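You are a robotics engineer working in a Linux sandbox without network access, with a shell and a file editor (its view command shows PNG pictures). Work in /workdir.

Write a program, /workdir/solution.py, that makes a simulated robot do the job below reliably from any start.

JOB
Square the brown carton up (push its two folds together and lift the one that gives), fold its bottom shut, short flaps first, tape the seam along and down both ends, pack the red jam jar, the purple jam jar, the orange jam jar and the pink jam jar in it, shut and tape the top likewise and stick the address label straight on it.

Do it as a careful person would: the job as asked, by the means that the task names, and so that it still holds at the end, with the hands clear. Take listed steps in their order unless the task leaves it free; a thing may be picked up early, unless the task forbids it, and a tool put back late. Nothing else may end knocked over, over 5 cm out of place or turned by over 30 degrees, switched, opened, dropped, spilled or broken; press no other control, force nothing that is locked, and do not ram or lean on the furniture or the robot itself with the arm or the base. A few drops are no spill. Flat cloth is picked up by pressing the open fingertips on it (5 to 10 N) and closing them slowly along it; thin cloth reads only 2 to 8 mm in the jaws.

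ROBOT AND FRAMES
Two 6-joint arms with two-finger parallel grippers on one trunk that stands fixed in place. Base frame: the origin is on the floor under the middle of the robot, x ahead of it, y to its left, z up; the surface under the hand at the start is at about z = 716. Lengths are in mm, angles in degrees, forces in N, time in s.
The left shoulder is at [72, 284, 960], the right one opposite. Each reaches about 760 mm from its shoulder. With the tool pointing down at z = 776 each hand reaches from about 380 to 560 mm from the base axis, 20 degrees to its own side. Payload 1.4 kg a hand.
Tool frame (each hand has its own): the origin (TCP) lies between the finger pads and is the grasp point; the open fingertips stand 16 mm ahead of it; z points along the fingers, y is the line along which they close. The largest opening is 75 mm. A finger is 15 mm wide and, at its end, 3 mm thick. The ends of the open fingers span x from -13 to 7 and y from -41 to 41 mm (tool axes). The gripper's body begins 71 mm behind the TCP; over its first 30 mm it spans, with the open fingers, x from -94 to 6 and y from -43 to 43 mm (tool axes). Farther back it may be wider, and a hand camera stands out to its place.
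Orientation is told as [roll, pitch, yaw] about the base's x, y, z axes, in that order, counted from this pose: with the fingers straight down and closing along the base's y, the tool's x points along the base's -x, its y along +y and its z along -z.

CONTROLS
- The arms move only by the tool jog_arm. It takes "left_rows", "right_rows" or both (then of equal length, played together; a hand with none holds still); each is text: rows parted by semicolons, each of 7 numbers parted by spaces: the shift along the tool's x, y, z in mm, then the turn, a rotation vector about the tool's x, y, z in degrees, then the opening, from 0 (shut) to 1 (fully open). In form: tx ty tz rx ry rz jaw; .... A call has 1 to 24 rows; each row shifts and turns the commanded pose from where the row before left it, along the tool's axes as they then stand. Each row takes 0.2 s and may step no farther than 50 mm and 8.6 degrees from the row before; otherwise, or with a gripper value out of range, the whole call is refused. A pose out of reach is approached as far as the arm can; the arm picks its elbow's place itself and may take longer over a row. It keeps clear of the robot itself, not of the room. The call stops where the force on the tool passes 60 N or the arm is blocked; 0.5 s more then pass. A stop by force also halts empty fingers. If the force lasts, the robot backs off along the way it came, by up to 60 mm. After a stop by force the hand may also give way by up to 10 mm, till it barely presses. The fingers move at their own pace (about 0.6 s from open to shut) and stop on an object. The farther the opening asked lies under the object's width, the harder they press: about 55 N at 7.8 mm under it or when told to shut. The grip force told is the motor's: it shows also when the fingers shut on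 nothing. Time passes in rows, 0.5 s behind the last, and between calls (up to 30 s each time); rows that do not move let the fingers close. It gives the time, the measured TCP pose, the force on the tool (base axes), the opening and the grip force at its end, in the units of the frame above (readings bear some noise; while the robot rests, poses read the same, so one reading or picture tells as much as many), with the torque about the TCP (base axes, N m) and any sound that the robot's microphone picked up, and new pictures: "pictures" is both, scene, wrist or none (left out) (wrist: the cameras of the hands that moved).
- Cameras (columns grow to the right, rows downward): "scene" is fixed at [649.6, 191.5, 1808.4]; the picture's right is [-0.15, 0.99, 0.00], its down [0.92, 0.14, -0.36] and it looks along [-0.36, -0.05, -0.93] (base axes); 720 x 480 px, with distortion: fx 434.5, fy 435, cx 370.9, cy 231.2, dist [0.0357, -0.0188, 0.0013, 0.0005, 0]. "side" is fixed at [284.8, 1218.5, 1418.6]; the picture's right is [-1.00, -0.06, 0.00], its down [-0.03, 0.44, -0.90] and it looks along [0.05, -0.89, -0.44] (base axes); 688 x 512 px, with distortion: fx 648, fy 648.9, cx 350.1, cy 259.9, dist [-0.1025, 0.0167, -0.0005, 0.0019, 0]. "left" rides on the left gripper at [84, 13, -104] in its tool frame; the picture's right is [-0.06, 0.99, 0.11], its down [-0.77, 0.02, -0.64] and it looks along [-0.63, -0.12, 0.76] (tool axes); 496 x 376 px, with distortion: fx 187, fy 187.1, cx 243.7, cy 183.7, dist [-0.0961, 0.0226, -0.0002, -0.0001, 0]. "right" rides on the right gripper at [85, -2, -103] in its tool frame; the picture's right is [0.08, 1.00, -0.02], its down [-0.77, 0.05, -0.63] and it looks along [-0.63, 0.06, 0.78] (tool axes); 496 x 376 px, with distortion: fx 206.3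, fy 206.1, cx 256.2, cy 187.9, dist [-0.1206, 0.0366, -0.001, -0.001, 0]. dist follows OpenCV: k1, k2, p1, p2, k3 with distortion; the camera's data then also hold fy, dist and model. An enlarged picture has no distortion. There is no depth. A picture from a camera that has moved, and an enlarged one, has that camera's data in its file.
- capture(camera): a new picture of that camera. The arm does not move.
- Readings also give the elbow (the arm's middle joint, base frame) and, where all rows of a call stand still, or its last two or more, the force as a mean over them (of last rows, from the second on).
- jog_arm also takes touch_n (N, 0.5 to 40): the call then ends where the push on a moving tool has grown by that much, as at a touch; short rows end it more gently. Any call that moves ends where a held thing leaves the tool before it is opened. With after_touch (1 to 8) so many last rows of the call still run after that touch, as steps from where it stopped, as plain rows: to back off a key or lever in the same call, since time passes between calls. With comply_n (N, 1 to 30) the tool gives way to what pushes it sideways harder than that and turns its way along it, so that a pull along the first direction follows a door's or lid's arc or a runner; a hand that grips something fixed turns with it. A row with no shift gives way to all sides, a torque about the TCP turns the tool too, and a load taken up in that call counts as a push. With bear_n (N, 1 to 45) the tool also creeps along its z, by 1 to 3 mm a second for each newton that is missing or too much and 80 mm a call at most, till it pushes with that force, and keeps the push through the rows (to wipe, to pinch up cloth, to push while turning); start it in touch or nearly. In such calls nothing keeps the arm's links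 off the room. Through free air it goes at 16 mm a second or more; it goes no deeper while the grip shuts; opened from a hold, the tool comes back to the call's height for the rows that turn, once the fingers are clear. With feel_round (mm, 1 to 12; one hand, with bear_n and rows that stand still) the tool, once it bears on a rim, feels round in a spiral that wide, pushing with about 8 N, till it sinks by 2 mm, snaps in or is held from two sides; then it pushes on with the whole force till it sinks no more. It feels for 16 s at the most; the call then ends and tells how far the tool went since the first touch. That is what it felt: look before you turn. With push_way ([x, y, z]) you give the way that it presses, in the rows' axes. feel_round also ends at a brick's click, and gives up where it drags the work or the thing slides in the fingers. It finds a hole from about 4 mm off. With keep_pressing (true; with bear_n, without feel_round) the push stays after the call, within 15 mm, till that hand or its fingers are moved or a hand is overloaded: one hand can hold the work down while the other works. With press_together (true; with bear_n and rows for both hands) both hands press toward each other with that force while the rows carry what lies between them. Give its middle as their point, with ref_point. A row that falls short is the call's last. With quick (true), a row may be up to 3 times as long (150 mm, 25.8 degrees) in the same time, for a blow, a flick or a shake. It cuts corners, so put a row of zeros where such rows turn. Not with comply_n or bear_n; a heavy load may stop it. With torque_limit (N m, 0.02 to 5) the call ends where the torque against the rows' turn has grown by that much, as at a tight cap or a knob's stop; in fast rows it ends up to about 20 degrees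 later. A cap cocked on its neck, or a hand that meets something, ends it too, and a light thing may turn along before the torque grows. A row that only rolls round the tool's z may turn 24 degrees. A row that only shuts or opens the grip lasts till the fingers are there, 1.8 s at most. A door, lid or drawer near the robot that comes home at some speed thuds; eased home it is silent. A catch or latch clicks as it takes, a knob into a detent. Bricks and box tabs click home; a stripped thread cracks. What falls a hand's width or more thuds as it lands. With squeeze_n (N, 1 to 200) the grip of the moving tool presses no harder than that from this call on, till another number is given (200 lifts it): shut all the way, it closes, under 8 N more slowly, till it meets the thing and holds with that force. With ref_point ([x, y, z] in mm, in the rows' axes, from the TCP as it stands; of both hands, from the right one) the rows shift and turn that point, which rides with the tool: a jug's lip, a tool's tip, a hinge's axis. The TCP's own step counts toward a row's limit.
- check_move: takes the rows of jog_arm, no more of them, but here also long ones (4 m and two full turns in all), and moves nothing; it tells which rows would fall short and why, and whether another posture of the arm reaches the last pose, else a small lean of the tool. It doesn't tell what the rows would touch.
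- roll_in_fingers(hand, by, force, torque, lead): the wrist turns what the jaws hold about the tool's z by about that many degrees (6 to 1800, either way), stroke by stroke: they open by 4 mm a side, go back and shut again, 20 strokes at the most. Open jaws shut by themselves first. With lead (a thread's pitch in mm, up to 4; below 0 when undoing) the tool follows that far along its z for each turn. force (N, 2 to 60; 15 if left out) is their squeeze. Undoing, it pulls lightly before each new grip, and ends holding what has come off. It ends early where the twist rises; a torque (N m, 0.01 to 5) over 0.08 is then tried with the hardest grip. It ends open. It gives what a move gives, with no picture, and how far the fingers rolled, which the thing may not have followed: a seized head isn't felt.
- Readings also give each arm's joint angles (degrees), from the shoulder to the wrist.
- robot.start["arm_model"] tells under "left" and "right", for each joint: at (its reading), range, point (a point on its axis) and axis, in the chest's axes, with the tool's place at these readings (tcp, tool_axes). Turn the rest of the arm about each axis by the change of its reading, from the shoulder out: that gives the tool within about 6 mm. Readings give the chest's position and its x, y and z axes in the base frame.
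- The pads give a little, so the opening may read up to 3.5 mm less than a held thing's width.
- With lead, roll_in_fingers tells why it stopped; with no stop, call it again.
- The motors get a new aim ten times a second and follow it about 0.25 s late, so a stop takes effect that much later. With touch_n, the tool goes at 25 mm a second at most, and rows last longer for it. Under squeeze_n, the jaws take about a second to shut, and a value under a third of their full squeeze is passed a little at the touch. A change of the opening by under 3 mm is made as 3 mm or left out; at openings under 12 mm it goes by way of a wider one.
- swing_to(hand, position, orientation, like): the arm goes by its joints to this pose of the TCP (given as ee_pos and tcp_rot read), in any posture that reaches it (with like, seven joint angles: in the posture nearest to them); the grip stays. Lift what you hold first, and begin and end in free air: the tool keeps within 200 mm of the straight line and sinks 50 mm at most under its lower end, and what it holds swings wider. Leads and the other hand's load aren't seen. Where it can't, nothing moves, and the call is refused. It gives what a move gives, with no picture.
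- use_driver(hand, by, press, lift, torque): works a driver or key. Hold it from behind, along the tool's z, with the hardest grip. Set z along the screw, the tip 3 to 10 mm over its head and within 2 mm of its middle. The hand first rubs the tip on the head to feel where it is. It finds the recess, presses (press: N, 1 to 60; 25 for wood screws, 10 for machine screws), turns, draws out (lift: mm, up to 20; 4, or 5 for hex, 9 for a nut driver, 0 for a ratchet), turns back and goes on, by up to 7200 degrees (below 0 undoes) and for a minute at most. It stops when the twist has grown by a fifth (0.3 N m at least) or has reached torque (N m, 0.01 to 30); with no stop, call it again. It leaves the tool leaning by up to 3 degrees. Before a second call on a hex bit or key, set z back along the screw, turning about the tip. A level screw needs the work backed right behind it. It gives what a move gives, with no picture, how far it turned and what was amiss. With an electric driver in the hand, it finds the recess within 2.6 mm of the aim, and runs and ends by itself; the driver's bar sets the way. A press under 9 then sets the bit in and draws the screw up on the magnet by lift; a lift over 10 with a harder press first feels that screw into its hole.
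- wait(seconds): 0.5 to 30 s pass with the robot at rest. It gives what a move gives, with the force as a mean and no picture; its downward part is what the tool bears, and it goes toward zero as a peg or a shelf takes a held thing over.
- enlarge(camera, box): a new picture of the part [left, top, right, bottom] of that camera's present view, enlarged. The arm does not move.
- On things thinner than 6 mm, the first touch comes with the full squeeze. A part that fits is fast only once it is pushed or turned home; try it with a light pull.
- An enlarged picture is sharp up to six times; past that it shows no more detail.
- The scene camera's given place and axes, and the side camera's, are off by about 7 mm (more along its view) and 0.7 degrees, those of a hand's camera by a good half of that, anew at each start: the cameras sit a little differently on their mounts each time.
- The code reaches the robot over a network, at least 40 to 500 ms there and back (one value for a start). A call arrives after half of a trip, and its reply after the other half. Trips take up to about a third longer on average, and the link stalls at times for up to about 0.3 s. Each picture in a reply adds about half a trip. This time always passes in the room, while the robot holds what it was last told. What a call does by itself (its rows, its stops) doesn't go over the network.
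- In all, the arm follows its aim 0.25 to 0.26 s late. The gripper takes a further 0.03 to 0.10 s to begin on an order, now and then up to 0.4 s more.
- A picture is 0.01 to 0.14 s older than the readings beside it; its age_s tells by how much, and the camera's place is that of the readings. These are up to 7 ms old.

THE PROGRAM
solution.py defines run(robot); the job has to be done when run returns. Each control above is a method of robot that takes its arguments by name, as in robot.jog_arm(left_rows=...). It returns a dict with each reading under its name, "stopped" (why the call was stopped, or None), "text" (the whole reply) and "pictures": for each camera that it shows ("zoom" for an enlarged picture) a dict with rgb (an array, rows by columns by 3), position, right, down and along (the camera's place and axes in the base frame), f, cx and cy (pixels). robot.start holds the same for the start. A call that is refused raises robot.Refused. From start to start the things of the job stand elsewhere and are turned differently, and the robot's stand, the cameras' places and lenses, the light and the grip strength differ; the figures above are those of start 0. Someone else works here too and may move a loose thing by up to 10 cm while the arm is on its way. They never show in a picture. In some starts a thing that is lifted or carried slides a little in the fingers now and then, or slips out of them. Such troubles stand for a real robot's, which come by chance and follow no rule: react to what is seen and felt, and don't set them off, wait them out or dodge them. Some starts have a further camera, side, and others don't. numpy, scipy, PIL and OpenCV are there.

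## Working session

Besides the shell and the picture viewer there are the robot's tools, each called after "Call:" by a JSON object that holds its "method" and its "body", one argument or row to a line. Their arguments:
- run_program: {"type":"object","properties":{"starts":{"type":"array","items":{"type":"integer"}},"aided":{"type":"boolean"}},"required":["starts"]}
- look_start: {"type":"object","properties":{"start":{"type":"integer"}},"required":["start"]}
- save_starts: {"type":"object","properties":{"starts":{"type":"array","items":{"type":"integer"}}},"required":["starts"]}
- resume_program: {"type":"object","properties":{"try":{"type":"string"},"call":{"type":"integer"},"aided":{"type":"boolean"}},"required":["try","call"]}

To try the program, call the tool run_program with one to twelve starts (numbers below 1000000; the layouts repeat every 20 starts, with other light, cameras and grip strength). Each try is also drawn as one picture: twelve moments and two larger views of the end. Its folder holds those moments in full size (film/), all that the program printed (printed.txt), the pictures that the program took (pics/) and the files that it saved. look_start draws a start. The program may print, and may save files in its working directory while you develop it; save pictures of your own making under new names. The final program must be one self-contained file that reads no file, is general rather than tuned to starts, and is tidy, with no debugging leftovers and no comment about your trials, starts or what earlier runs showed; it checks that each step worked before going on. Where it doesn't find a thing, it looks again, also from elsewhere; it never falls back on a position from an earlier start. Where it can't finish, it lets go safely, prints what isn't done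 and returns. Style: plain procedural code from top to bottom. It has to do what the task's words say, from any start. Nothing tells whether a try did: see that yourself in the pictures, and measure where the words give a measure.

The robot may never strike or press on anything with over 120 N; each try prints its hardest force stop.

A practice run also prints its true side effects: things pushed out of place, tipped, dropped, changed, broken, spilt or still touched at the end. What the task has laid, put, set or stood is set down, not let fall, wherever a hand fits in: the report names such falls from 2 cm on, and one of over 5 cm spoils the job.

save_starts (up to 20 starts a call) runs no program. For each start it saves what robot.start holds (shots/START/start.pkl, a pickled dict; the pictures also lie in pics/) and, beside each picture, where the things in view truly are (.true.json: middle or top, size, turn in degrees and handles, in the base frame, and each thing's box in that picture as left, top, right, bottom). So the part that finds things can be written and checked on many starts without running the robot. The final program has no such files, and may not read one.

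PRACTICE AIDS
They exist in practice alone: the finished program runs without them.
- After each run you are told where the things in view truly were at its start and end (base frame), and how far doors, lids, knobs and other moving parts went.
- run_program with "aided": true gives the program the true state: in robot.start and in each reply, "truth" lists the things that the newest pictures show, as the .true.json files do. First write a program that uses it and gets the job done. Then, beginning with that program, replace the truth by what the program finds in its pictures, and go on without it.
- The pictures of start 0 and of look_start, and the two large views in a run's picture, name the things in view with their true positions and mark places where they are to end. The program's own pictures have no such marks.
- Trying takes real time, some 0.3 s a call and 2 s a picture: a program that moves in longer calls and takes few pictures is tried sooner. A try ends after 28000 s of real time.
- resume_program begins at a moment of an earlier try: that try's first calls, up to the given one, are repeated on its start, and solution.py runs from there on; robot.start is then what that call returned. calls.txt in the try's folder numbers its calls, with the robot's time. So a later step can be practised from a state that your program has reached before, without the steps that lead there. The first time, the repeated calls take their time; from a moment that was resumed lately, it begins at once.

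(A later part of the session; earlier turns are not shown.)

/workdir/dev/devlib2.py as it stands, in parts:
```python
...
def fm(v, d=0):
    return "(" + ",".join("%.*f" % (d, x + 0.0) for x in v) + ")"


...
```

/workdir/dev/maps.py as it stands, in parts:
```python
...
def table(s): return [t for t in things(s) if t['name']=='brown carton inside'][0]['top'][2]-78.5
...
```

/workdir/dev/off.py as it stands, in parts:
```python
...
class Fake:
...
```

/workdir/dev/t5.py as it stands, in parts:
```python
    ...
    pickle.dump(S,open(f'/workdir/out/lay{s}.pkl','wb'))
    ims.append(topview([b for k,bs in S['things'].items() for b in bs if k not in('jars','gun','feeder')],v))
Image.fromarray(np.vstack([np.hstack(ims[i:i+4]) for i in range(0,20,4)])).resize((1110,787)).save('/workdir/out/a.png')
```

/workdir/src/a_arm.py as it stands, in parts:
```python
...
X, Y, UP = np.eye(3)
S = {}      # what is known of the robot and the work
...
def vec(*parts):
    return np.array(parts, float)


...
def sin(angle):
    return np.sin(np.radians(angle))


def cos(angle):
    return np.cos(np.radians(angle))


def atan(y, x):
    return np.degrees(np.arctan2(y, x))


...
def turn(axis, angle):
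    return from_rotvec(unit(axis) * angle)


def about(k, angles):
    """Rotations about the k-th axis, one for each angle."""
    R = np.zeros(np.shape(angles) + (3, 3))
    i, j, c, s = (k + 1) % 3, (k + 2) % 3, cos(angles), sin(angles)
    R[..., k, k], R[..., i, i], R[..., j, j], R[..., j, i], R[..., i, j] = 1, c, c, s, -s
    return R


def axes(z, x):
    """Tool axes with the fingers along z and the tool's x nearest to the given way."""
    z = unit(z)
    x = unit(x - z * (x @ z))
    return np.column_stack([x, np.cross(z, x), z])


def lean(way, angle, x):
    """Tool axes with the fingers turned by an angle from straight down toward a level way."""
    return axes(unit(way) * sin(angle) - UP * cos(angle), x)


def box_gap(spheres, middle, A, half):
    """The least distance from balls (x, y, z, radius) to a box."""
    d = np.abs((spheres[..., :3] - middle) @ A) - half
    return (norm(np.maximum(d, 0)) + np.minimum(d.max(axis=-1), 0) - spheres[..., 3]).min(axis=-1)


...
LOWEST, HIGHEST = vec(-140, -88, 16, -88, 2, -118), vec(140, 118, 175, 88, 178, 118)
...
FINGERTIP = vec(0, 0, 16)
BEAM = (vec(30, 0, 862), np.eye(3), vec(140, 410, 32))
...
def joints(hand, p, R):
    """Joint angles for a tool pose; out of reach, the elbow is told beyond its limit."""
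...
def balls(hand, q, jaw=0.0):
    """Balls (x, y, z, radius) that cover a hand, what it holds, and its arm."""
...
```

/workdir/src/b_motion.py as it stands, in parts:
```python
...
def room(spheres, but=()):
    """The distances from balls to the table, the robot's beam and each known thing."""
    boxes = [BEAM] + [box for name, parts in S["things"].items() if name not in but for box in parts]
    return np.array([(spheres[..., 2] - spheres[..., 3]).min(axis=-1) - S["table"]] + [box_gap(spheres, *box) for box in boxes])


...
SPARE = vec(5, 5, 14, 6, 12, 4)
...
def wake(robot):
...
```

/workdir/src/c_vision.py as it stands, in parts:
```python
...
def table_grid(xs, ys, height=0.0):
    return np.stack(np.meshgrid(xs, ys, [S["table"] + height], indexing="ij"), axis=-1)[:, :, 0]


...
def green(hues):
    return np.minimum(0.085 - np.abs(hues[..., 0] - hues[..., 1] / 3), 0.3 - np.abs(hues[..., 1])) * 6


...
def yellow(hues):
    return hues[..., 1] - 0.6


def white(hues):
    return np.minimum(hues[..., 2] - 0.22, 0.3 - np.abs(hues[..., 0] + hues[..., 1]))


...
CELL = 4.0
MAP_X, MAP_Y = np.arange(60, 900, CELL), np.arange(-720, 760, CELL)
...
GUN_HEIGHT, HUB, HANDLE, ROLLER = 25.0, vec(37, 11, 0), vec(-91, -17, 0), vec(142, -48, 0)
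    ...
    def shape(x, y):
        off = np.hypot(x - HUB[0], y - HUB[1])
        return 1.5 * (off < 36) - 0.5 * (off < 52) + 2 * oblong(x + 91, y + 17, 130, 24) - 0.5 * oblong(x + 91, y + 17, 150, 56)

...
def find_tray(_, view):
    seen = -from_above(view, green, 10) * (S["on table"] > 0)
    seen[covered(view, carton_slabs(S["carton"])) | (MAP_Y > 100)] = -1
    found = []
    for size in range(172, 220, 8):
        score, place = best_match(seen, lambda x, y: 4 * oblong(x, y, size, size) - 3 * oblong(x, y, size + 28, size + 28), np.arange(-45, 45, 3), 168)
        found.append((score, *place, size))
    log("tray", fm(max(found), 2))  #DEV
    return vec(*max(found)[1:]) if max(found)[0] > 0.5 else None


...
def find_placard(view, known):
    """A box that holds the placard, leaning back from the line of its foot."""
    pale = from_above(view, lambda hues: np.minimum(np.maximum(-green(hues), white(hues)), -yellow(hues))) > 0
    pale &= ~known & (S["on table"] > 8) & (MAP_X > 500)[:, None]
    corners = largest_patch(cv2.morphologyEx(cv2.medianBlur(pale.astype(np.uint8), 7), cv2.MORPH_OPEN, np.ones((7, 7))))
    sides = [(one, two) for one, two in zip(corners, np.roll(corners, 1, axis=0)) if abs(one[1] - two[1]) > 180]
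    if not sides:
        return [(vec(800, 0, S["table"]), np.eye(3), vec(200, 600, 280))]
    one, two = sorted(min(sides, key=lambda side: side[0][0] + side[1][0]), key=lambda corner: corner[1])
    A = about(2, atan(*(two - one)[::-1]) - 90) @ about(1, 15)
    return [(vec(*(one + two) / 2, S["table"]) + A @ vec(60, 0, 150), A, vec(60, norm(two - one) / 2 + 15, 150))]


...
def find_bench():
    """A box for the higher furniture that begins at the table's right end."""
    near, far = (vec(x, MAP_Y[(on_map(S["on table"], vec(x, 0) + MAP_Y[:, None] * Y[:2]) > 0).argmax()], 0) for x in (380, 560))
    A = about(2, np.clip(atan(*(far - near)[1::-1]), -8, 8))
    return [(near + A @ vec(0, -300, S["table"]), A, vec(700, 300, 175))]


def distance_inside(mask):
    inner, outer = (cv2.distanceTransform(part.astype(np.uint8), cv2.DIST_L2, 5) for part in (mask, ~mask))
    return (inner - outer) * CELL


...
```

View /workdir/out/a.png

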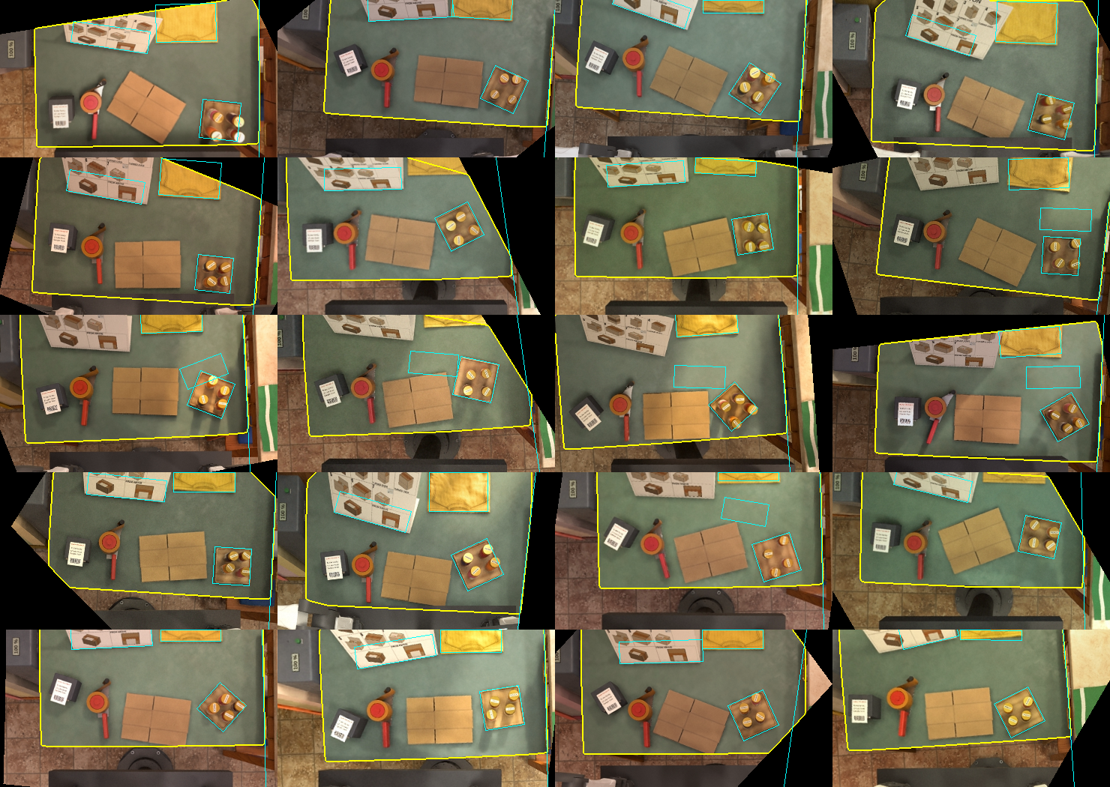

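```bash
cd /workdir && python3 - <<'EOF'
s=open('src/c_vision.py').read()
s=s.replace("np.minimum(np.maximum(-green(hues), white(hues)), -yellow(hues))","np.minimum(hues[..., 0] - hues[..., 1] / 3 - 0.05, -yellow(hues))")
a=s.index('    near, far = (vec(x, MAP_Y'); b=s.index('def distance_inside')
s=s[:a]+'''    top = table_grid(MAP_X, MAP_Y)[S["on table"] > 0]
    right, left = (top[np.abs(top[:, 1] - y) < CELL, 0].min() for y in (-250, 350))
    A = about(2, atan(right - left, 600))
    return [(A @ vec(400, (top @ A)[:, 1].min() - 295, S["table"]), A, vec(700, 300, 175))]


'''+s[b:]
s=s.replace("found.append((score, *place, size))","found.append((score, *place, size - 8))")
open('src/c_vision.py','w').write(s)
EOF
sed -i 's/    ims.append(topview/    print(s,[fm(np.r_[(m-A@(h*(1,0,1)))[:2],atan(A[1,0],A[0,0]),h[1]]) for m,A,h in S["things"]["placard"]],[fm(np.r_[(m+A@(h*(0,1,0)))[:2],atan(A[1,0],A[0,0])]) for m,A,h in S["things"]["bench"]],end="; ")\n    ims.append(topview/' dev/t5.py; python3 dev/t5.py
```

```text
0 ['(642,192,-9,217)'] ['(408,-621,1)']; 1 ['(794,44,3,231)'] ['(355,-685,-4)']; 2 ['(806,254,-20,200)'] ['(364,-550,-4)']; 3 ['(642,154,-16,221)'] ['(374,-646,-2)']; 4 ['(680,196,-9,210)'] ['(364,-614,-3)']; 5 ['(724,300,1,219)'] ['(410,-482,1)']; 6 ['(750,266,4,210)'] ['(400,-531,0)']; 7 ['(742,90,5,214)'] ['(321,-680,-7)']; 8 ['(712,276,-3,215)'] ['(423,-556,2)']; 9 ['(782,268,-6,188)'] ['(424,-593,2)']; 10 ['(718,394,-12,201)'] ['(435,-468,4)']; 11 ['(620,100,-2,207)'] ['(374,-666,-2)']; 12 ['(760,90,-6,214)'] ['(359,-688,-3)']; 13 ['(630,266,-16,209)'] ['(374,-574,-3)']; 14 ['(760,120,-2,215)'] ['(409,-663,1)']; 15 ['(784,236,-14,200)'] ['(381,-578,-2)']; 16 ['(800,176,2,199)'] ['(404,-647,0)']; 17 ['(724,120,9,218)'] ['(423,-675,2)']; 18 ['(716,192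,1,215)'] ['(404,-574,0)']; 19 ['(814,304,12,223)'] ['(434,-503,4)']; 
```

```bash
cd /workdir && cat > dev/f1.py <<'EOF'
exec(open('/workdir/dev/off.py').read())
wake(Fake(8)); S['table']=718.
def arc(a,r=150,v=-88): return vec(100+r*cos(a),v,r*sin(a))
def maps(P,xs,ys,azs,detail=False):
    out=[]
    for az in azs:
        G=table_grid(xs,ys); A=about(2,az(G) if callable(az) else az+0*G[...,0]); T=[]
        for h,pt,R in P:
            q=joints(h,G+A@(pt-R@FINGERTIP),A@R)
            T+=[np.minimum(q-LOWEST-vec(0,0,10,0,10,0),HIGHEST-q-vec(0,0,0,0,10,0)).min(-1),box_gap(balls(h,q),*BEAM)/2]
        T=np.array(T)
        out.append(['az %s'%az]+[' '.join('%3d%s'%(max(m,-99),chr((97,65)[k%2]+k//2)) for m,k in zip(T.min(0)[i],T.argmin(0)[i])) for i in range(len(xs))])
    print('    ',list(map(int,ys)))
    for k in range(0,len(out),3):
      for i in range(len(xs)+1): print('%3s'%(xs[i-1] if i else ''),' | '.join(o[i].ljust(5*len(ys)-1)[:5*len(ys)] for o in out[k:k+3]))
if __name__=='__main__':
    P=[('right',vec(225,10,8),lean(-X,15,-Y+.3*X)),('left',vec(115,-135,2),lean(Y,42,-X)),('left',vec(115,-86,75),lean(Y,42,-X)),
       ('left',vec(78,-130,14),lean(Y,50,-X)),('right',vec(268,-88,2),lean(-X,15,-Y)),('right',arc(65),lean(-X,15,-Y)),
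       ('left',vec(-10,-88,4),lean(Y,52,-X)),('right',arc(20,175),lean(-X,36,-Y+.5*X)),('right',arc(90,130),lean(-X,36,-Y+.5*X)),('right',arc(140,130),lean(-X,36,-Y+.5*X))]
    maps(P,np.arange(400,541,20),np.arange(-100,251,50),(-75,-85,-95,-105,-115,-125))
EOF
python3 dev/f1.py
```

```text
     [-100, -50, 0, 50, 100, 150, 200, 250]
    az -75                                  | az -85                                  | az -95                                 
400 -37b -25b -17D -17D -17D -17D -17D -17G | -29D -26D -26D -26D -26D -26D -26D -26D | -32D -32D -32D -31D -30D -30B -30B -30B
420 -38b -25b -13b  -7D  -7D  -7G -13a -19a | -25c -21D -21D -21D -21D -21D -21D -22G | -27D -27D -27B -27B -27B -27B -27B -27B
440 -39b -26b -14c   2D   2G -12a -17a -23a | -26c -14c -11D -11D -11D -11D -15G -20G | -22D -22D -22D -22D -22D -22D -23G -26G
460 -40b -27c -15c   3a -13a -17a -22a -28a | -27c -15c  -1D  -2D  -3D  -4D  -7G -15a | -14c -12D -12D -12D -12D -12D -14G -18G
480 -41c -29c -17c -15a -18a -22a -26a -32a | -28c -16c   5D   4D   3D   1D -14a -20a | -15c  -4D  -5D  -6D  -8D -10D -12D -16j
500 -42c -31c -19c -20a -23a -26a -31a -36a | -30c -18c  13D  12D   3a -14a -19a -24a | -17c   2D   1D   0D  -2D  -4D  -7D -19j
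520 -44c -33c -24a -25a -28a -31a -36a -41a | -31c -20c -12a -13a -15a -19a -23a -28a | -18c  10D   9D   7D   5D   2D -14j -22j
540 -46c -35c -29a -30a -33a -36a -40a -45a | -33c -22c -17a -18a -20a -24a -28a -33a | -20c  13c  17D  15D  13D  -2a -17j -26j
    az -105                                 | az -115                                 | az -125                                
400 -30B -30B -30B -30B -30B -30B -30B -44g | -30B -30B -30B -30B -30B -30B -36g -99d | -30B -30B -30B -30B -30B -35d -99d -99d
420 -30B -30B -30B -30B -30B -30B -30B -31g | -30B -30B -30B -30B -30B -30B -30B -66d | -30B -30B -30B -30B -30B -30d -63d -99d
440 -27B -27B -27B -27B -27B -27B -27B -27B | -30B -30B -30B -30B -30B -30B -30B -51d | -30B -30B -30B -30B -30B -30B -47d -46b
460 -18D -18D -18D -18D -18D -18D -18D -20G | -22B -22B -22B -22B -22B -22B -22B -36d | -25H -25H -25H -25H -25H -25H -31d -27d
480 -10D -10D -11D -12D -13D -14D -16D -17D | -13D -14D -14D -15D -16D -17D -18D -22d | -25H -25H -25H -25H -25H -25H -25H -25H
500  -4D  -5D  -7D  -8D -11D -14D -16D -18j |  -9D -10D -12D -14D -16D -17D -18D -18j | -22H -22H -22H -22H -22H -22H -22H -22H
520   3D   1D   0D  -1D  -4D  -7D -12j -21j |  -1D  -2D  -4D  -7D  -9D -13D -16D -21j | -12H -12H -12H -12H -12H -14D -16D -23j
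540  11D  10D   8D   6D   4D   1D -16j -25j |   6D   5D   3D   1D  -1D  -4D -15j -24j |  -2H  -2H  -2H  -2H  -2D  -5D -16j -26j
```

```bash
cd /workdir && cat dev/e3.py; for r in 004_start17 006_start17 008_start17 009_start11; do echo == $r; cut -c1-170 runs/$r/printed.txt | head -14; done; for r in 016 018 019 020; do echo == $r;  cut -c1-190 runs/${r}_start8/printed.txt | head -14; done
```

```text
def run(robot):
    robot=begin(robot)
    zt=724
    c=vec(413,-35,zt); u=vec(cos(-88),sin(-88),0); v=np.cross(UP,u)
    def tip(p,R): return p-R@vec(0,0,16)
    first=True
    for tl,zl,tr,zr in ((22,0,18,7),(22,0,18,10),(22,-1,0,2),(0,0,0,2),(22,0,18,13)):
        RL=axes(-UP*cos(tl)+u*sin(tl),x=-v)
        RR=axes(-UP*cos(tr)-u*sin(tr),x=-v)
        pl=c-u*110; pr=c+u*260
        if first: swing(robot,left=(tip(pl+UP*100,RL),RL,0.0),right=(tip(pr+UP*100,RR),RR,0.0))
        first=False
        move(robot,left=(tip(pl+UP*(zl-2),RL),RL),right=(tip(pr+UP*zr,RR),RR),step=15)
        pl=c-u*100; pr=c+u*250
        for F in (4,27):
            move(robot,left=pushing('left',tip(pl+UP*zl,RL),RL,u*F),right=pushing('right',tip(pr+UP*zr,RR),RR,-u*F),step=12)
            show('push %d'%F)
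        print([ (t['axis'][2]) for t in DEV['truth'] if 'left' in t['name'] and 'flap' in t['name']])
        w=truth('brown carton left wall')
        if w['now']>5: break
        t=truth('brown carton'); c=vec(*t['centre'][:2],zt); u=vec(cos(t['yaw']),sin(t['yaw']),0); v=np.cross(UP,u)
    snap(robot,'up','side',c+u*75,300)
    move(robot,right=(tip(pr+UP*40+u*10,RR),RR),left=(tip(pl+UP*100-u*10,RL),RL))
    show('released')
    snap(robot,'rel','side',c-u*100-v*80,70)
    snap(robot,'rel','side',c+u*75-v*100,90)
== 004_start17
(array([ 13.2,   6.8, 102.1,  71.4,  89.4,  13.2]), np.float64(16.63882665470524)) [-13.2, 6.8, 0.0, 102.1, 71.3, 90.6, -13.2] [ 0.  0. -0.]
(array([-57.3,  22.1,  82.7,  74.8,  90.5, -57.2]), np.float64(13.15920906631898)) [-57.3, 22.1, 0.0, 82.6, 74.9, 90.5, -57.2] [-0. -0. -0.]
[6 6s/9s] above | bbf=0 lbf=0 rbf=0 btf=0 ltf=0 bw=178 lw=2 rw=2 C[413, -35, 726] y-88 t0 L e[1 0 2] F[-2  1  0] g0 R e[1 0 2] F[-3  0  1] g0
   [7] stopped in row 5 (left hand): the force on the tool changed by as much as was asked; the commanded pose now lies on the row's line
[412.1  76.1 738.3]
   [8] stopped in row 5 (right hand): the force on the tool changed by as much as was asked; the commanded pose now lies on the row's lin
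[ 423.5 -298.1  740.5]
[8 9s/14s] down | bbf=0 lbf=0 rbf=0 btf=0 ltf=0 bw=178 lw=2 rw=2 C[413, -35, 726] y-88 t0 L e[1 0 1] F[0 0 0] g0 R e[ 1 -1  0] F[ 2 -2  1] g0
[12 12s/20s] pushed | bbf=0 lbf=0 rbf=0 ltf=0 rtf=0 bw=178 lw=2 rw=2 C[414, -33, 727] y-89 t1 L e[1 0 3] F[0 0 0] g0 R e[ 0 -3 -2] F[1 0 0] g0
[13 14s/23s] arc 20 | bbf=0 lbf=0 rbf=0 ltf=0 rtf=0 bw=178 lw=2 rw=2 C[414, -32, 726] y-89 t0 L e[1 0 3] F[0 0 1] g0 R e[ 0 -3 -5] F[ 0  0 -1] g0
[14 16s/25s] arc 40 | bbf=0 lbf=0 rbf=0 ltf=0 rtf=0 bw=178 lw=2 rw=2 C[414, -32, 726] y-89 t0 L e[1 0 3] F[0 0 0] g0 R e[-1 -3 -5] F[ 3 -1 -1] g0
[15 18s/27s] arc 60 | bbf=0 fbf=0 lbf=0 rbf=0 ltf=0 bw=178 lw=2 rw=2 C[414, -32, 726] y-89 t0 L e[1 0 3] F[0 1 0] g0 R e[-1 -1 -3] F[-3  1  0] g0
[16 20s/29s] arc 80 | bbf=0 fbf=0 lbf=0 ftf=0 ltf=0 bw=178 lw=2 rw=2 C[414, -32, 726] y-89 t0 L e[1 0 3] F[0 0 0] g0 R e[-1 -2 -5] F[0 0 0] g0
[17 23s/31s] arc 100 | bbf=0 fbf=0 lbf=0 ftf=0 ltf=0 bw=178 lw=2 rw=2 C[414, -32, 726] y-89 t0 L e[1 0 3] F[1 0 1] g0 R e[-2 -1 -3] F[-4 -2  0] g0
== 006_start17
[2 5s/4s] down | bbf=0 lbf=0 rbf=0 btf=0 ltf=0 bw=178 lw=2 rw=2 C[413, -35, 726] y-88 t0 L e[3 0 6] F[-4  3  4] g0 R e[2 0 9] F[ 0 -1  8] g0
[3 7s/7s] pushed | lbf=0 rbf=0 btf=0 ftf=0 ltf=0 bw=178 lw=2 rw=2 C[412, -35, 726] y-88 t0 L e[-1  5  1] F[-4  3  2] g0 R e[  3 -16   1] F[ 1 -3  2] g0
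[4 9s/11s] arc 20 | lbf=0 rbf=0 btf=0 ftf=0 ltf=0 bw=178 lw=2 rw=2 C[412, -34, 737] y-88 t6 L e[-1  6  1] F[0 3 3] g0 R e[  4 -23  -5] F[-1 -4  0] g0
[5 11s/14s] arc 40 | lbf=0 rbf=0 btf=0 ftf=0 ltf=0 bw=178 lw=2 rw=2 C[411, -26, 749] y-87 t13 L e[-2 11  0] F[0 3 2] g0 R e[  4 -32  -3] F[ 2 -9  1] g0
[6 13s/18s] arc 60 | lbf=0 rbf=0 btf=0 ftf=0 ltf=0 bw=178 lw=2 rw=2 C[412, -24, 758] y-87 t19 L e[-2 11  0] F[-2  2  2] g0 R e[  7 -55   1] F[  0 -11   2] g0
[7 16s/22s] arc 80 | lbf=0 rbf=0 btf=0 ftf=0 ltf=0 bw=178 lw=2 rw=2 C[412, -21, 765] y-87 t23 L e[-2 11  0] F[-1  4  3] g0 R e[  8 -87   7] F[ -1 -18   6] g0
[8 18s/25s] arc 100 | lbf=0 rbf=0 btf=0 ftf=0 ltf=0 bw=178 lw=2 rw=2 C[413, -20, 768] y-86 t25 L e[-2 12  0] F[0 4 4] g0 R e[  13 -123   19] F[  0 -24  10] g0
[10 20s/31s] released | fbf=0 lbf=0 rbf=0 ftf=0 ltf=0 bw=178 lw=2 rw=2 C[409, -32, 726] y-89 t0 L e[-1  8  0] F[0 1 1] g0 R e[-2 -3 -3] F[-1  0  0] g0
[11 20s/37s] later | fbf=0 lbf=0 rbf=0 ftf=0 ltf=0 bw=178 lw=2 rw=2 C[409, -34, 726] y-89 t0 L e[-1  8  0] F[0 1 1] g0 R e[-2 -3 -3] F[-1  0  0] g0
== 008_start17
[3 6s/6s] push 4 | bw=178 lw=2 rw=2 C[412, -21, 726] y-88 t0 L(414,47,732) F(-0,-1,0) g0 R(419,-269,735) F(0,1,-1) g0
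[4 9s/9s] push 27 | bw=178 lw=2 rw=2 C[412, -8, 726] y-89 t0 L(414,-59,801) F(-0,0,0) g0 R(390,-165,776) F(-0,0,0) g0
[-0.03]
[6 13s/15s] push 4 | bw=178 lw=2 rw=2 C[411, 8, 726] y-88 t0 L(415,72,733) F(-0,0,0) g0 R(414,-242,737) F(0,1,0) g0
[7 15s/17s] push 27 | bw=178 lw=2 rw=2 C[411, 13, 726] y-88 t0 L(410,-28,798) F(0,-1,-0) g0 R(392,-141,781) F(0,1,-1) g0
[-0.03, 0.03]
[9 19s/23s] push 4 | bw=178 lw=2 rw=2 C[412, 14, 729] y-89 t2 L(410,98,735) F(0,-2,-3) g0 R(420,-227,733) F(0,2,-4) g0
[10 22s/26s] push 27 | bw=178 lw=2 rw=2 C[416, 44, 726] y-92 t0 L(412,-4,793) F(-0,-1,-0) g0 R(414,-101,757) F(0,1,-1) g0
[-0.03]
[12 26s/32s] push 4 | bw=178 lw=2 rw=2 C[416, 34, 729] y-92 t2 L(423,129,727) F(-0,-1,-0) g0 R(409,-190,733) F(0,1,-2) g0
[13 29s/36s] push 27 | bw=178 lw=2 rw=2 C[415, -13, 726] y-92 t0 L(425,-9,772) F(-0,-1,-0) g0 R(422,-65,765) F(0,0,-0) g0
[-0.03, 0.03]
[15 33s/41s] push 4 | bw=178 lw=2 rw=2 C[415, -16, 726] y-92 t0 L(420,70,731) F(-0,-0,0) g0 R(406,-247,743) F(0,1,-1) g0
[16 36s/43s] push 27 | bw=178 lw=2 rw=2 C[415, -16, 726] y-92 t0 L(408,-34,791) F(-0,0,0) g0 R(391,-149,784) F(-0,1,-0) g0
== 009_start11
   !! LIMIT call 1 left 7 / 8 [491.2 -23.5 844.8] [-35.7  76.2  13.8  83.3  85.7 -32.5] -29.3
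   [1] left hand out of reach, approached as far as the arm can: row 8 (row 8: the arm can't take that pose from this posture; short by 4
   !! LIMIT call 2 left 0 / 8 [491.2 -23.5 831.3] [-35.7  77.6  13.8  81.9  85.7 -32.5] -26.2
[2 4s/4s] table | bw=178 lw=2 rw=2 C[348, 9, 730] y-93 t0 L(454,-20,741) F(-5,5,0) g0 R(360,-255,754) F(-0,1,-1) g0
   !! LIMIT call 3 left 5 / 6 [491.2 -23.5 765. ] [-35.7  84.7  13.8  74.8  85.7 -32.5] -16.0
16.899999999999977
   !! LIMIT call 4 left 0 / 7 [486.9 -23.3 763.6] [-35.9  84.8  13.8  74.7  85.7 -32.7] -12.3
7.5
[4 8s/8s] against | bw=178 lw=2 rw=2 C[348, 9, 730] y-93 t0 L(424,-17,749) F(-2,4,1) g0 R(360,-255,754) F(-0,1,-1) g0
0.2999999999999545
[5 11s/13s] pressed | bw=178 lw=2 rw=2 C[334, 6, 730] y-88 t0 L(390,-8,741) F(-2,3,-6) g0 R(360,-256,754) F(-0,1,-1) g0
[7 14s/19s] pushed | bw=178 lw=2 rw=2 C[329, 14, 730] y-87 t0 L(385,0,741) F(-2,2,-7) g0 R(352,-235,727) F(0,3,-2) g0
[8 16s/22s] arc 15 | bw=178 lw=2 rw=2 C[327, 16, 730] y-88 t0 L(383,2,741) F(-1,2,-7) g0 R(352,-221,759) F(0,0,1) g0
(0.0,0.4,1.5)
== 016
[5 18s/19s] on | bw=178 lw=2 rw=2 C[490, 56, 728] y-92 t0 L(338,45,720) F(3,0,-18) g0 R(499,4,737) F(1,2,-6) g0
   !! ARMS call 6 8 / 11 -8
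[6 21s/24s] dragged | bw=178 lw=2 rw=2 C[469, 62, 728] y-91 t0 L(338,45,720) F(3,0,-18) g0 R(474,10,736) F(-4,1,-5) g0
   !! ARMS call 7 0 / 13 4
   [7] stopped in row 13 (right hand): the force on the tool passed its limit at 64 N (the readings are from after the stop) (hand on the
[7 24s/29s] off | bw=178 lw=2 rw=2 C[464, 60, 728] y-91 t0 L(295,-102,725) F(8,11,-11) g0 R(497,-84,801) F(0,0,0) g0
[12 34s/42s] pushed | bw=178 lw=2 rw=2  L(295,-100,726) F(9,9,-14) g0 R(350,-174,742) F(2,8,-10) g0
[13 36s/44s] arc 5 | bw=178 lw=2 rw=2  L(295,-100,726) F(9,9,-14) g0 R(350,-170,749) F(3,7,-7) g0
[14 37s/45s] arc 10 | bw=178 lw=2 rw=2  L(295,-100,726) F(9,9,-14) g0 R(349,-168,761) F(3,7,-6) g0
[15 38s/46s] arc 15 | bw=178 lw=2 rw=2  L(295,-100,726) F(9,9,-14) g0 R(350,-165,773) F(3,6,-6) g0
[16 39s/48s] arc 20 | bw=178 lw=2 rw=2  L(295,-100,726) F(9,9,-14) g0 R(350,-159,787) F(2,6,-6) g0
[17 41s/49s] arc 25 | bw=178 lw=2 rw=2  L(295,-100,726) F(9,9,-14) g0 R(348,-153,799) F(2,6,-5) g0
[18 42s/50s] arc 30 | bw=178 lw=2 rw=2  L(295,-100,726) F(9,9,-14) g0 R(348,-148,810) F(2,6,-5) g0
[20 44s/53s] released | bw=178 lw=2 rw=2  L(295,-100,726) F(9,9,-14) g0 R(358,-238,813) F(2,5,-7) g0
== 018
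[2 7s/8s] table | bw=178 rw=2 C[490, 56, 732] y-92 t2 L(346,-54,720) F(1,0,-1) g0 R(493,-171,734) F(0,1,-22) g0
[3 10s/13s] against | bw=178 rw=2 C[490, 56, 732] y-92 t2 L(368,-56,722) F(3,-0,-2) g0 R(493,-171,734) F(0,1,-22) g0
[4 12s/17s] arc 10 | bbf=-8.7 bw=178 rw=2 C[491, 56, 732] y-92 t2 L(371,-56,735) F(4,-0,3) g0 R(493,-170,734) F(0,1,-22) g0
[5 14s/19s] arc 20 | bbf=-15.6 bw=178 lw=2 rw=2 C[500, 57, 732] y-94 t2 L(377,-52,744) F(2,-1,5) g0 R(494,-169,734) F(0,1,-22) g0
[6 15s/21s] arc 30 | bbf=-24.9 bw=178 lw=2 rw=2 C[504, 57, 732] y-95 t2 L(383,-50,756) F(2,-1,5) g0 R(494,-169,734) F(0,1,-22) g0
[7 16s/23s] arc 40 | bbf=-38 bw=178 lw=2 rw=2 C[504, 57, 732] y-95 t2 L(392,-51,770) F(3,-1,3) g0 R(494,-169,734) F(0,1,-22) g0
[8 17s/25s] arc 50 | bbf=-49.1 bw=178 lw=2 rw=2 C[505, 57, 732] y-95 t2 L(402,-52,781) F(4,-1,3) g0 R(494,-169,734) F(0,1,-22) g0
[9 19s/27s] arc 60 | bbf=-60.2 bw=178 lw=2 rw=2 C[505, 57, 732] y-95 t2 L(415,-53,789) F(3,-1,2) g0 R(494,-169,734) F(0,1,-22) g0
[12 22s/34s] off | bbf=-28.5 bw=178 rw=2 C[505, 57, 732] y-95 t2 L(346,-51,779) F(-1,-0,0) g0 R(494,-169,734) F(0,1,-22) g0
[14 22s/47s] later | bbf=-28.5 bw=178 rw=2 C[505, 57, 732] y-95 t2 L(346,-51,779) F(-1,-0,0) g0 R(494,-169,734) F(0,1,-22) g0
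== 019
[13 26s/33s] in | bbf=-28.5 bw=178 lw=2 rw=2 C[505, 57, 732] y-95 t2 L(409,-13,720) F(2,-0,-1) g0 R(494,-169,734) F(0,1,-22) g0
[14 28s/37s] pressed | bbf=-28.5 bw=178 lw=2 rw=2 C[505, 58, 728] y-95 t0 L(405,-8,714) F(0,-0,-21) g0 R(492,-166,760) F(-0,-1,2) g0
[15 32s/43s] touch | bbf=-27.9 bw=178 lw=2 rw=2 C[505, 58, 728] y-95 t0 L(405,-8,714) F(0,0,-21) g0 R(395,-184,729) F(0,4,-4) g0
[16 35s/46s] arc 2 | bbf=-26.9 bw=177.8 lw=2.2 rw=2.2 C[505, 58, 728] y-95 t0 L(405,-8,714) F(-0,0,-21) g0 R(395,-179,730) F(1,10,-0) g0
[17 36s/49s] arc 8 | bbf=-26.9 bw=172 lw=8 rw=8 C[505, 58, 728] y-95 t0 L(405,-8,714) F(-0,0,-21) g0 R(395,-178,745) F(1,10,1) g0
[18 38s/51s] arc 16 | bbf=-26.9 rbf=1.8 bw=162.9 lw=17.1 rw=17.1 C[505, 58, 728] y-95 t0 L(405,-8,714) F(-0,0,-21) g0 R(396,-174,768) F(1,9,1) g0
[19 39s/53s] arc 24 | bbf=-26.9 rbf=3.1 bw=155.1 lw=24.9 rw=24.9 C[505, 58, 729] y-95 t1 L(405,-8,714) F(-0,0,-21) g0 R(396,-166,788) F(1,9,-0) g0
[20 40s/56s] arc 35 | bbf=-26.9 bw=142.4 lw=37.6 rw=37.6 C[505, 58, 729] y-95 t1 L(405,-8,714) F(-0,0,-21) g0 R(397,-152,813) F(1,7,-1) g0
[21 42s/59s] arc 50 | bbf=-26.9 rbf=-3.7 bw=127.5 lw=52.5 rw=52.5 C[504, 62, 729] y-95 t1 L(405,-8,715) F(1,0,-21) g0 R(400,-127,839) F(1,5,0) g0
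[22 44s/62s] arc 65 | bbf=-26.9 rbf=-10.7 bw=109 lw=71 rw=71 C[503, 66, 729] y-94 t1 L(405,-5,715) F(0,-0,-21) g0 R(406,-90,861) F(0,5,0) g0
[25 46s/68s] released | bbf=-27.4 rbf=-1.2 bw=156.9 lw=23.1 rw=23.1 C[503, 66, 728] y-94 t0 L(405,-5,715) F(0,-0,-21) g0 R(401,-159,860) F(-0,-0,1) g0
== 020
[26 52s/50s] in | bbf=-27.4 rbf=-1.2 bw=157.4 lw=22.6 rw=22.6 C[504, 71, 728] y-98 t0 L(415,83,719) F(2,-0,-1) g0 R(485,-194,775) F(-0,0,-0) g0
[29 61s/66s] 119 | bbf=-27.4 rbf=-1.2 bw=55 rw=125 C[503, 72, 728] y-97 t0 L(408,87,713) F(2,1,-21) g0 R(499,39,841) F(-0,1,-1) g0
[30 66s/74s] rel | bbf=-27.4 rbf=-1.2 bw=116.7 lw=63.3 rw=63.3 C[503, 72, 728] y-97 t0 L(408,87,713) F(2,1,-21) g0 R(486,-176,843) F(-0,-1,1) g0
[32 73s/85s] 140 | bbf=-27.4 rbf=-1.2 bw=45 rw=135 C[503, 72, 728] y-97 t0 L(408,87,713) F(1,1,-21) g0 R(500,62,830) F(2,7,-8) g0
[36 81s/97s] rel | bbf=-27.4 rbf=-1.2 bw=95.7 lw=84.3 rw=84.3 C[503, 72, 728] y-97 t0 L(408,87,713) F(2,1,-21) g0 R(488,-152,854) F(-0,-1,0) g0
[38 87s/107s] 140 | bbf=-27.4 rbf=-1.2 bw=45 rw=135 C[503, 72, 728] y-97 t0 L(409,87,713) F(2,1,-21) g0 R(500,63,830) F(2,7,-8) g0
[41 114s/143s] rel | bbf=-27.4 rbf=-1.2 bw=87.7 lw=92.3 rw=92.3 C[503, 73, 728] y-97 t0 L(409,87,714) F(2,1,-21) g0 R(488,-152,853) F(0,-1,1) g0
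[42 114s/162s] later | bbf=-27.4 rbf=-1.2 bw=87.7 lw=92.3 rw=92.3 C[503, 73, 728] y-97 t0 L(409,87,714) F(2,1,-21) g0 R(488,-152,853) F(0,-1,1) g0
```

```bash
cd /workdir && cat > /tmp/d.py <<'EOF'
__name__='x'; exec(open('/workdir/dev/f1.py').read())
HL=axes(vec(.3,.68,-1),-X)
P=[('left',vec(75,25,11),lean(X,35,-Y-X)),('right',vec(100,-135+37,8),lean(Y,10,X)),('right',vec(100,-68+30,105),lean(Y,35,X)),
   ('left',vec(75,-108,4),HL),('right',vec(268,-100,2),lean(-X,15,-Y)),('right',arc(65,150,-100),lean(-X,15,-Y)),
   ('left',vec(-20,-108,4),HL),('right',arc(20,175,-30),lean(-X,36,-Y+.5*X)),('right',arc(90,130,-30),lean(-X,36,-Y+.5*X)),('right',arc(140,130,-30),lean(-X,36,-Y+.5*X))]
maps(P,np.arange(400,521,20),np.arange(-100,251,50),(-75,-85,-95,-105,-115,-125))
EOF
python3 /tmp/d.py
```

```text
     [-100, -50, 0, 50, 100, 150, 200, 250]
    az -75                                  | az -85                                  | az -95                                 
400  -8G  -8G  -8G  -8G  -8G  -8G  -8G -20j |  -9G  -9G  -9G  -9G  -9G  -9G  -9G -15j | -11D -11D -11D -11D -11D -11D -11D -13b
420   1G   1G   1G   1G   1G   1G -15j -24j | -12a   0G   0G   0G   0G   0G   0G -19j | -15a  -1D  -1D  -1D  -1D  -1D  -1D -15b
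440 -13a   5h  11G  11G  11G   1j -19j -27j | -16a  10G  10G   9G   7G   5G -13j -22j | -19a  -1a   8D   7G   5G   4G   3G -18j
460 -17h  -8h   4h  11h  15j -15j -22j -31j | -20a -12a  16G  14G  12G  10j -17j -25j | -23a -15a  12a  13G  11G   9G -12j -21j
480 -21h -16h -14h -12h -12j -19j -26j -34j | -24a -16a   5a  21G  19G -13j -21j -29j | -27a -20a -13a  15a  18G  14j -16j -25j
500 -25h -21h -19h -17h -17h -23j -30j -38j | -28a -21a -15a   8a   1j -17j -25j -33j | -31a -24a -18a -13a  13a -12j -20j -28j
520 -30h -26h -24h -22h -22h -27j -34j -42j | -32a -25a -19a -14a -15j -21j -29j -36j | -35a -28a -22a -17a -13a -16j -24j -32j
    az -105                                 | az -115                                 | az -125                                
400 -19E -19E -19E -19E -19E -19E -19E -20c | -22H -25H -25H -25H -25H -25H -25H -28c | -25H -25H -25H -25H -25H -25H -25H -37c
420 -18a -17E -17E -17E -17E -17E -17E -21c | -21a -19E -19E -19E -19E -19E -19E -29c | -25H -25H -25H -25H -25H -25H -26c -38c
440 -22a -14a  -7E  -7E  -7E  -7E  -7E -23b | -25a -19E -19E -19E -19E -19E -19E -31c | -28a -25H -25H -25H -25H -25H -28c -40c
460 -26a -18a -12a   2E   2E   2E -13b -25b | -29a -21a -16E -16E -16E -16E -21c -32c | -32a -24a -19E -19E -19E -19E -29c -41c
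480 -30a -23a -16a   1a  12E  12E -16b -27b | -33a -25a -19a -13a  -6E  -6E -23c -34c | -35a -28a -22a -19E -19E -20c -31c -43c
500 -34a -27a -21a -15a  -1a  15j -18b -29b | -37a -30a -23a -18a -14a -13c -25c -36c | -39a -32a -26a -20a -16a -22c -33c -45c
520 -38a -31a -25a -20a -16a -13a -21b -32b | -41a -34a -28a -23a -18a -16b -27c -38c | -44a -37a -30a -25a -20a -24c -35c -47c
```

```bash
cd /workdir && cat > src/e_plan.py <<'EOF'


# ---------------------------------------------------------------- choosing places

def grid(*ranges):
    return np.stack(np.meshgrid(*ranges, indexing="ij"), axis=-1).reshape(-1, len(ranges)).astype(float)


def placed(places, local):
    """Balls given in a thing's own axes, for each x, y and yaw of it on the table."""
    middles = local[:, :3] @ about(2, -places[..., 2]) + (places * (1, 1, 0) + UP * S["table"])[..., None, :]
    return np.concatenate([middles, np.broadcast_to(local[:, 3:], middles.shape[:-1] + (1,))], axis=-1)


def leeway(places, bulk, holds, but=()):
    """For each place of a thing, the least room left round its bulk and round the hands at their holds (hand, TCP, axes, opening, slack).
    Degrees to a joint's limit count like millimetres."""
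    least = room(placed(places, bulk), but)[1:].min(axis=0)
    for hand, p, R, jaw, slack in holds:
        A = about(2, places[:, 2])
        q = joints(hand, places * (1, 1, 0) + UP * S["table"] + A @ p, A @ R)
        least = np.minimum(least, np.minimum(q - LOWEST - SPARE, HIGHEST - q - SPARE.clip(0, 8)).min(axis=1) + 10 + slack)
        hopeful = least > -25
        least[hopeful] = np.minimum(least[hopeful], room(balls(hand, q[hopeful], jaw), but)[1:].min(axis=0))
    return least
EOF
cat > dev/f2.py <<'EOF'
__name__='x'; exec(open('/workdir/dev/f1.py').read())
HL=axes(vec(.3,.68,-1),-X)
P=[('left',vec(75,25,11),lean(X,40,-Y-X),0,22),('right',vec(100,-135+37,8),lean(Y,10,X),1,0),('right',vec(100,-68+30,105),lean(Y,35,X),1,0),
   ('left',vec(75,-108,4),HL,0,0),('right',vec(266,-100,2),lean(-X,15,-Y),0,0),('right',arc(65,150,-100),lean(-X,15,-Y),0,0),
   ('left',vec(-20,-108,4),HL,0,0),('right',arc(20,170,-30),lean(-X,36,-Y+.5*X),0,22),('right',arc(140,130,-30),lean(-X,36,-Y+.5*X),0,25)]
H=[(h,p-R@FINGERTIP,R,j,k) for h,p,R,j,k in P]
flat=grid(np.linspace(-100,250,12),np.linspace(-124,124,9),[4],[0]); flat=flat[(np.abs(flat[:,0]-75)>170)|(np.abs(flat[:,1])>120)]
over=np.array([(-103-t,v,t,0) for t in (30,58,80,106) for v in np.linspace(-120,120,9)])
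G=grid(np.arange(420,540,8),np.arange(-90,240,8),np.arange(-110,-66,4))
for s in range(20):
    S.update(pickle.load(open(f'/workdir/out/lay{s}.pkl','rb')))
    o=[]
    for bulk,but in ((np.vstack([flat,over]),()),(flat,()),(np.vstack([flat,over]),('gun',))):
        l=leeway(G,bulk,H,but); o+=[fm(G[l.argmax()]),'%.0f'%l.max()]
    print(s,fm(S['carton'][[0,1,3]]),*o)
EOF
time python3 dev/f2.py
```

```text
0 (368,45,-121) (452,-34,-74) 31 (452,-26,-74) 32 (452,-26,-74) 32
1 (469,-81,-97) (468,-50,-106) 10 (468,-10,-102) 27 (476,14,-94) 43
2 (497,113,-115) (492,102,-110) 16 (492,134,-106) 26 (492,134,-106) 26
3 (339,14,-114) (452,-82,-74) 10 (444,14,-98) 18 (452,70,-98) 23
4 (323,46,-90) (492,-26,-82) 31 (468,30,-90) 41 (468,30,-90) 41
5 (459,176,-98) (484,158,-90) 4 (476,174,-86) 16 (476,174,-86) 16
6 (403,58,-77) (444,94,-98) 18 (508,118,-94) 30 (516,110,-102) 31
7 (424,-53,-115) (460,-50,-102) 16 (468,-18,-98) 38 (476,6,-94) 43
8 (490,57,-92) (468,46,-102) 27 (492,86,-90) 36 (492,86,-90) 37
9 (432,83,-81) (460,70,-90) 3 (500,94,-98) 24 (516,102,-102) 32
10 (359,188,-88) (508,166,-74) 3 (452,190,-102) 11 (452,190,-102) 11
11 (348,8,-93) (476,-90,-78) 10 (444,-50,-74) 22 (452,-10,-90) 33
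12 (438,-87,-86) (460,-74,-102) 11 (460,-50,-94) 30 (484,22,-90) 42
13 (337,91,-99) (436,78,-98) 0 (436,102,-98) 5 (452,158,-98) 9
14 (450,-1,-76) (468,-26,-98) 17 (468,-10,-98) 29 (484,38,-90) 41
15 (505,59,-69) (484,46,-102) 27 (500,78,-90) 39 (500,78,-90) 39
16 (425,0,-97) (452,-26,-94) 21 (468,6,-94) 31 (484,46,-90) 41
17 (413,-34,-88) (444,-50,-98) 13 (460,-10,-98) 29 (476,14,-94) 42
18 (427,99,-111) (436,86,-98) 0 (484,94,-98) 16 (500,118,-102) 30
19 (441,155,-85) (428,158,-90) 7 (492,166,-102) 17 (492,166,-102) 17
real	4m6.175s
user	3m59.990s
sys	0m1.122s
```

```bash
cd /workdir && cat > dev/f3.py <<'EOF'
__name__='x'; exec(open('/workdir/dev/f1.py').read())
Rg=axes(vec(sin(8),0,-cos(8)),X); roller=Rg.T@(ROLLER-vec(-44,-17,-3))
def g(x,z,beta,c):
    gx,gy=-UP*sin(beta)-X*cos(beta),UP*cos(beta)-X*sin(beta); R=np.column_stack([gx,gy,np.cross(gx,gy)])@Rg
    return 'left',vec(x,0,z+c)-R@roller+R@FINGERTIP,R
TAPE=[g(*k,c) for c in (124.5,50) for k in ((-130,80,82),(-125,5,82),(-20,62,76),(128,62,30),(128,-3,32),(115,-3,54))]
w=turn(UP,78)@X
FOLD=[k for c in (124.5,50) for k in (('left',vec(105,20,c+115),lean(-Y,28,Y)),('right',vec(-140,-12,c+110),lean(turn(UP,22)@X,45,-Y)),('left',vec(0,110,c+106),lean(-Y,38,-X)),
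  ('right',vec(0,-20,c+55),lean(turn(UP,-25)@Y,38,-X)),('right',vec(30,0,c+55),lean(w,48,w)))]
FLIP=[k for part,z in ((0,160),(0.1,195),(1,195),(1,78)) for k in (('left',vec(0,78,z),turn(Y,85*part-30)@lean(-Y,47,-X)),('right',vec(0,-78,z),turn(Y,58*part-66)@lean(Y,45,-X)))]
class D:
    def __init__(s,d): s.d=d
    def __call__(s,G): return 30+.11*(G[...,1]+10)+s.d
    def __str__(s): return str(s.d)
if len(sys.argv)>1:
  for P in TAPE,FOLD,FLIP: maps(P,np.arange(360,481,20),np.arange(-120,161,40),(D(-10),D(0),D(10)))
EOF
python3 dev/f3.py 1
```

```text
     [-120, -80, -40, 0, 40, 80, 120, 160]
    az -10                                  | az 0                                    | az 10                                  
360 -24d -15d   0H  -3H  -6H  -7H  -8H  -9H |  -1H  -4H  -6H  -8H  -9H  -9H  -9H  -9H |  -7H  -8H  -9H  -9H  -9H  -8H  -7H  -5H
380 -28d -20d -13d   6d   3H   2H   1d   0d | -15d   5H   3H   1H   0H   0H   0H   0H |   2H   1H   0H   0H   0H   1H   2H   4H
400 -33d -25d -18d  -4d   4d   3d   1d   0d | -20d -12d  13d  11H  10d   8d   6d   4d |  12H  11H  10H  10H  10H  11H  11d   9d
420 -38d -30d -23d -16d  -1d   3d   2d   0d | -25d -17d   8d  12d  10d   9d   7d   5d |   2d  20d  19d  18d  16d  14d  12d  10d
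440 -42d -34d -27d -21d -16d -12d   2d   1d | -29d -21d -14d  12d  10d   9d   7d   6d | -15d  16d  19d  18d  17d  15d  13d  11d
460 -47d -39d -32d -26d -21d -17d -14d  -5d | -34d -26d -19d -13d  11d   9d   8d   7d | -20d -12d  19d  18d  17d  16d  14d  13d
480 -52d -44d -37d -31d -26d -22d -18d -16d | -39d -31d -24d -18d -13d  10d   9d   8d | -25d -17d   4d  18d  17d  16d  15d  14d
     [-120, -80, -40, 0, 40, 80, 120, 160]
    az -10                                  | az 0                                    | az 10                                  
360 -16a   5G   6G   7G   7G   7e   7e   8e |   2a   7G   7G   8G  11G  13G  13G -15e |   5g   6g   8g  12g  13G  10e -16e -25e
380 -20a -12a   7G   8G   8e   8e   9e   0d | -14a   8g  10G  13G  13G  13G   4e -20e |   6g   8g  10g  13G  13e -12e -20e -30e
400 -23a -16a  10a  11e  10e  10e  11e -15d | -18a   4a  13g  13G  15G  17G -15e -24e | -12a  10g  13g  14e   4e -16e -25e -34e
420 -27a -20a -13a  12e  12e  12e   4d -19d | -21a -14a  15g  18G  20G  -1e -19e -28e | -16a  12a  13e   7e -14e -21e -29e -38e
440 -31a -24a -17a  -1a  13e  13e -14d -23d | -25a -18a  -4a  22g  13e -16e -24e -33e | -20a -12a   7e -12e -18e -26e -34e -42e
460 -35a -28a -21a -15a   5a   0d -19d -27e | -29a -22a -15a   8a -13e -21e -29e -37e | -23a -16a  -4e -17e -23e -30e -38e -47e
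480 -39a -32a -25a -20a -14a -15d -23d -31e | -33a -26a -20a -14a -18e -25e -33e -42e | -27a -20a -16e -21e -28e -35e -43e -51e
     [-120, -80, -40, 0, 40, 80, 120, 160]
    az -10                                  | az 0                                    | az 10                                  
360  11e   6A   2A   0A  -2A  -2A  -2A -19f |   1A  -1A  -2A  -2A  -2A -13f -22f -31f |  -2A  -2A  -2A  -8f -22f -29f -36f -45f
380  11e  11e  11A   6A   3A   0A -15f -24f |   9A   5A   2A   0A  -3f -18f -26f -35f |   0f  -2f  -8f -22f -27f -33f -41f -50f
400  11e  11e  11e  12e  12A  -2f -19f -28f |   9f   8f   5f   0f -15f -22f -30f -39f |  -5f  -9f -22f -26f -32f -38f -46f -55f
420   5e  11e  12e  12e   7f -16f -24f -33f |   5f   3f  -1f -15f -20f -27f -35f -44f | -13f -24f -27f -31f -37f -43f -51f -59f
440 -13e   7e  12e   8f -13f -21f -28f -37f |   0f  -3f -16f -20f -25f -31f -39f -48f | -26f -28f -31f -36f -41f -48f -56f -64f
460 -18e  -2e   8e -12f -18f -25f -33f -41f |  -7f -17f -20f -24f -30f -36f -44f -52f | -30f -33f -36f -41f -46f -53f -60f -69f
480 -25e -17e  -6f -17f -23f -30f -38f -46f | -19f -21f -25f -29f -34f -41f -48f -57f | -34f -37f -41f -45f -51f -58f -65f -74f
```

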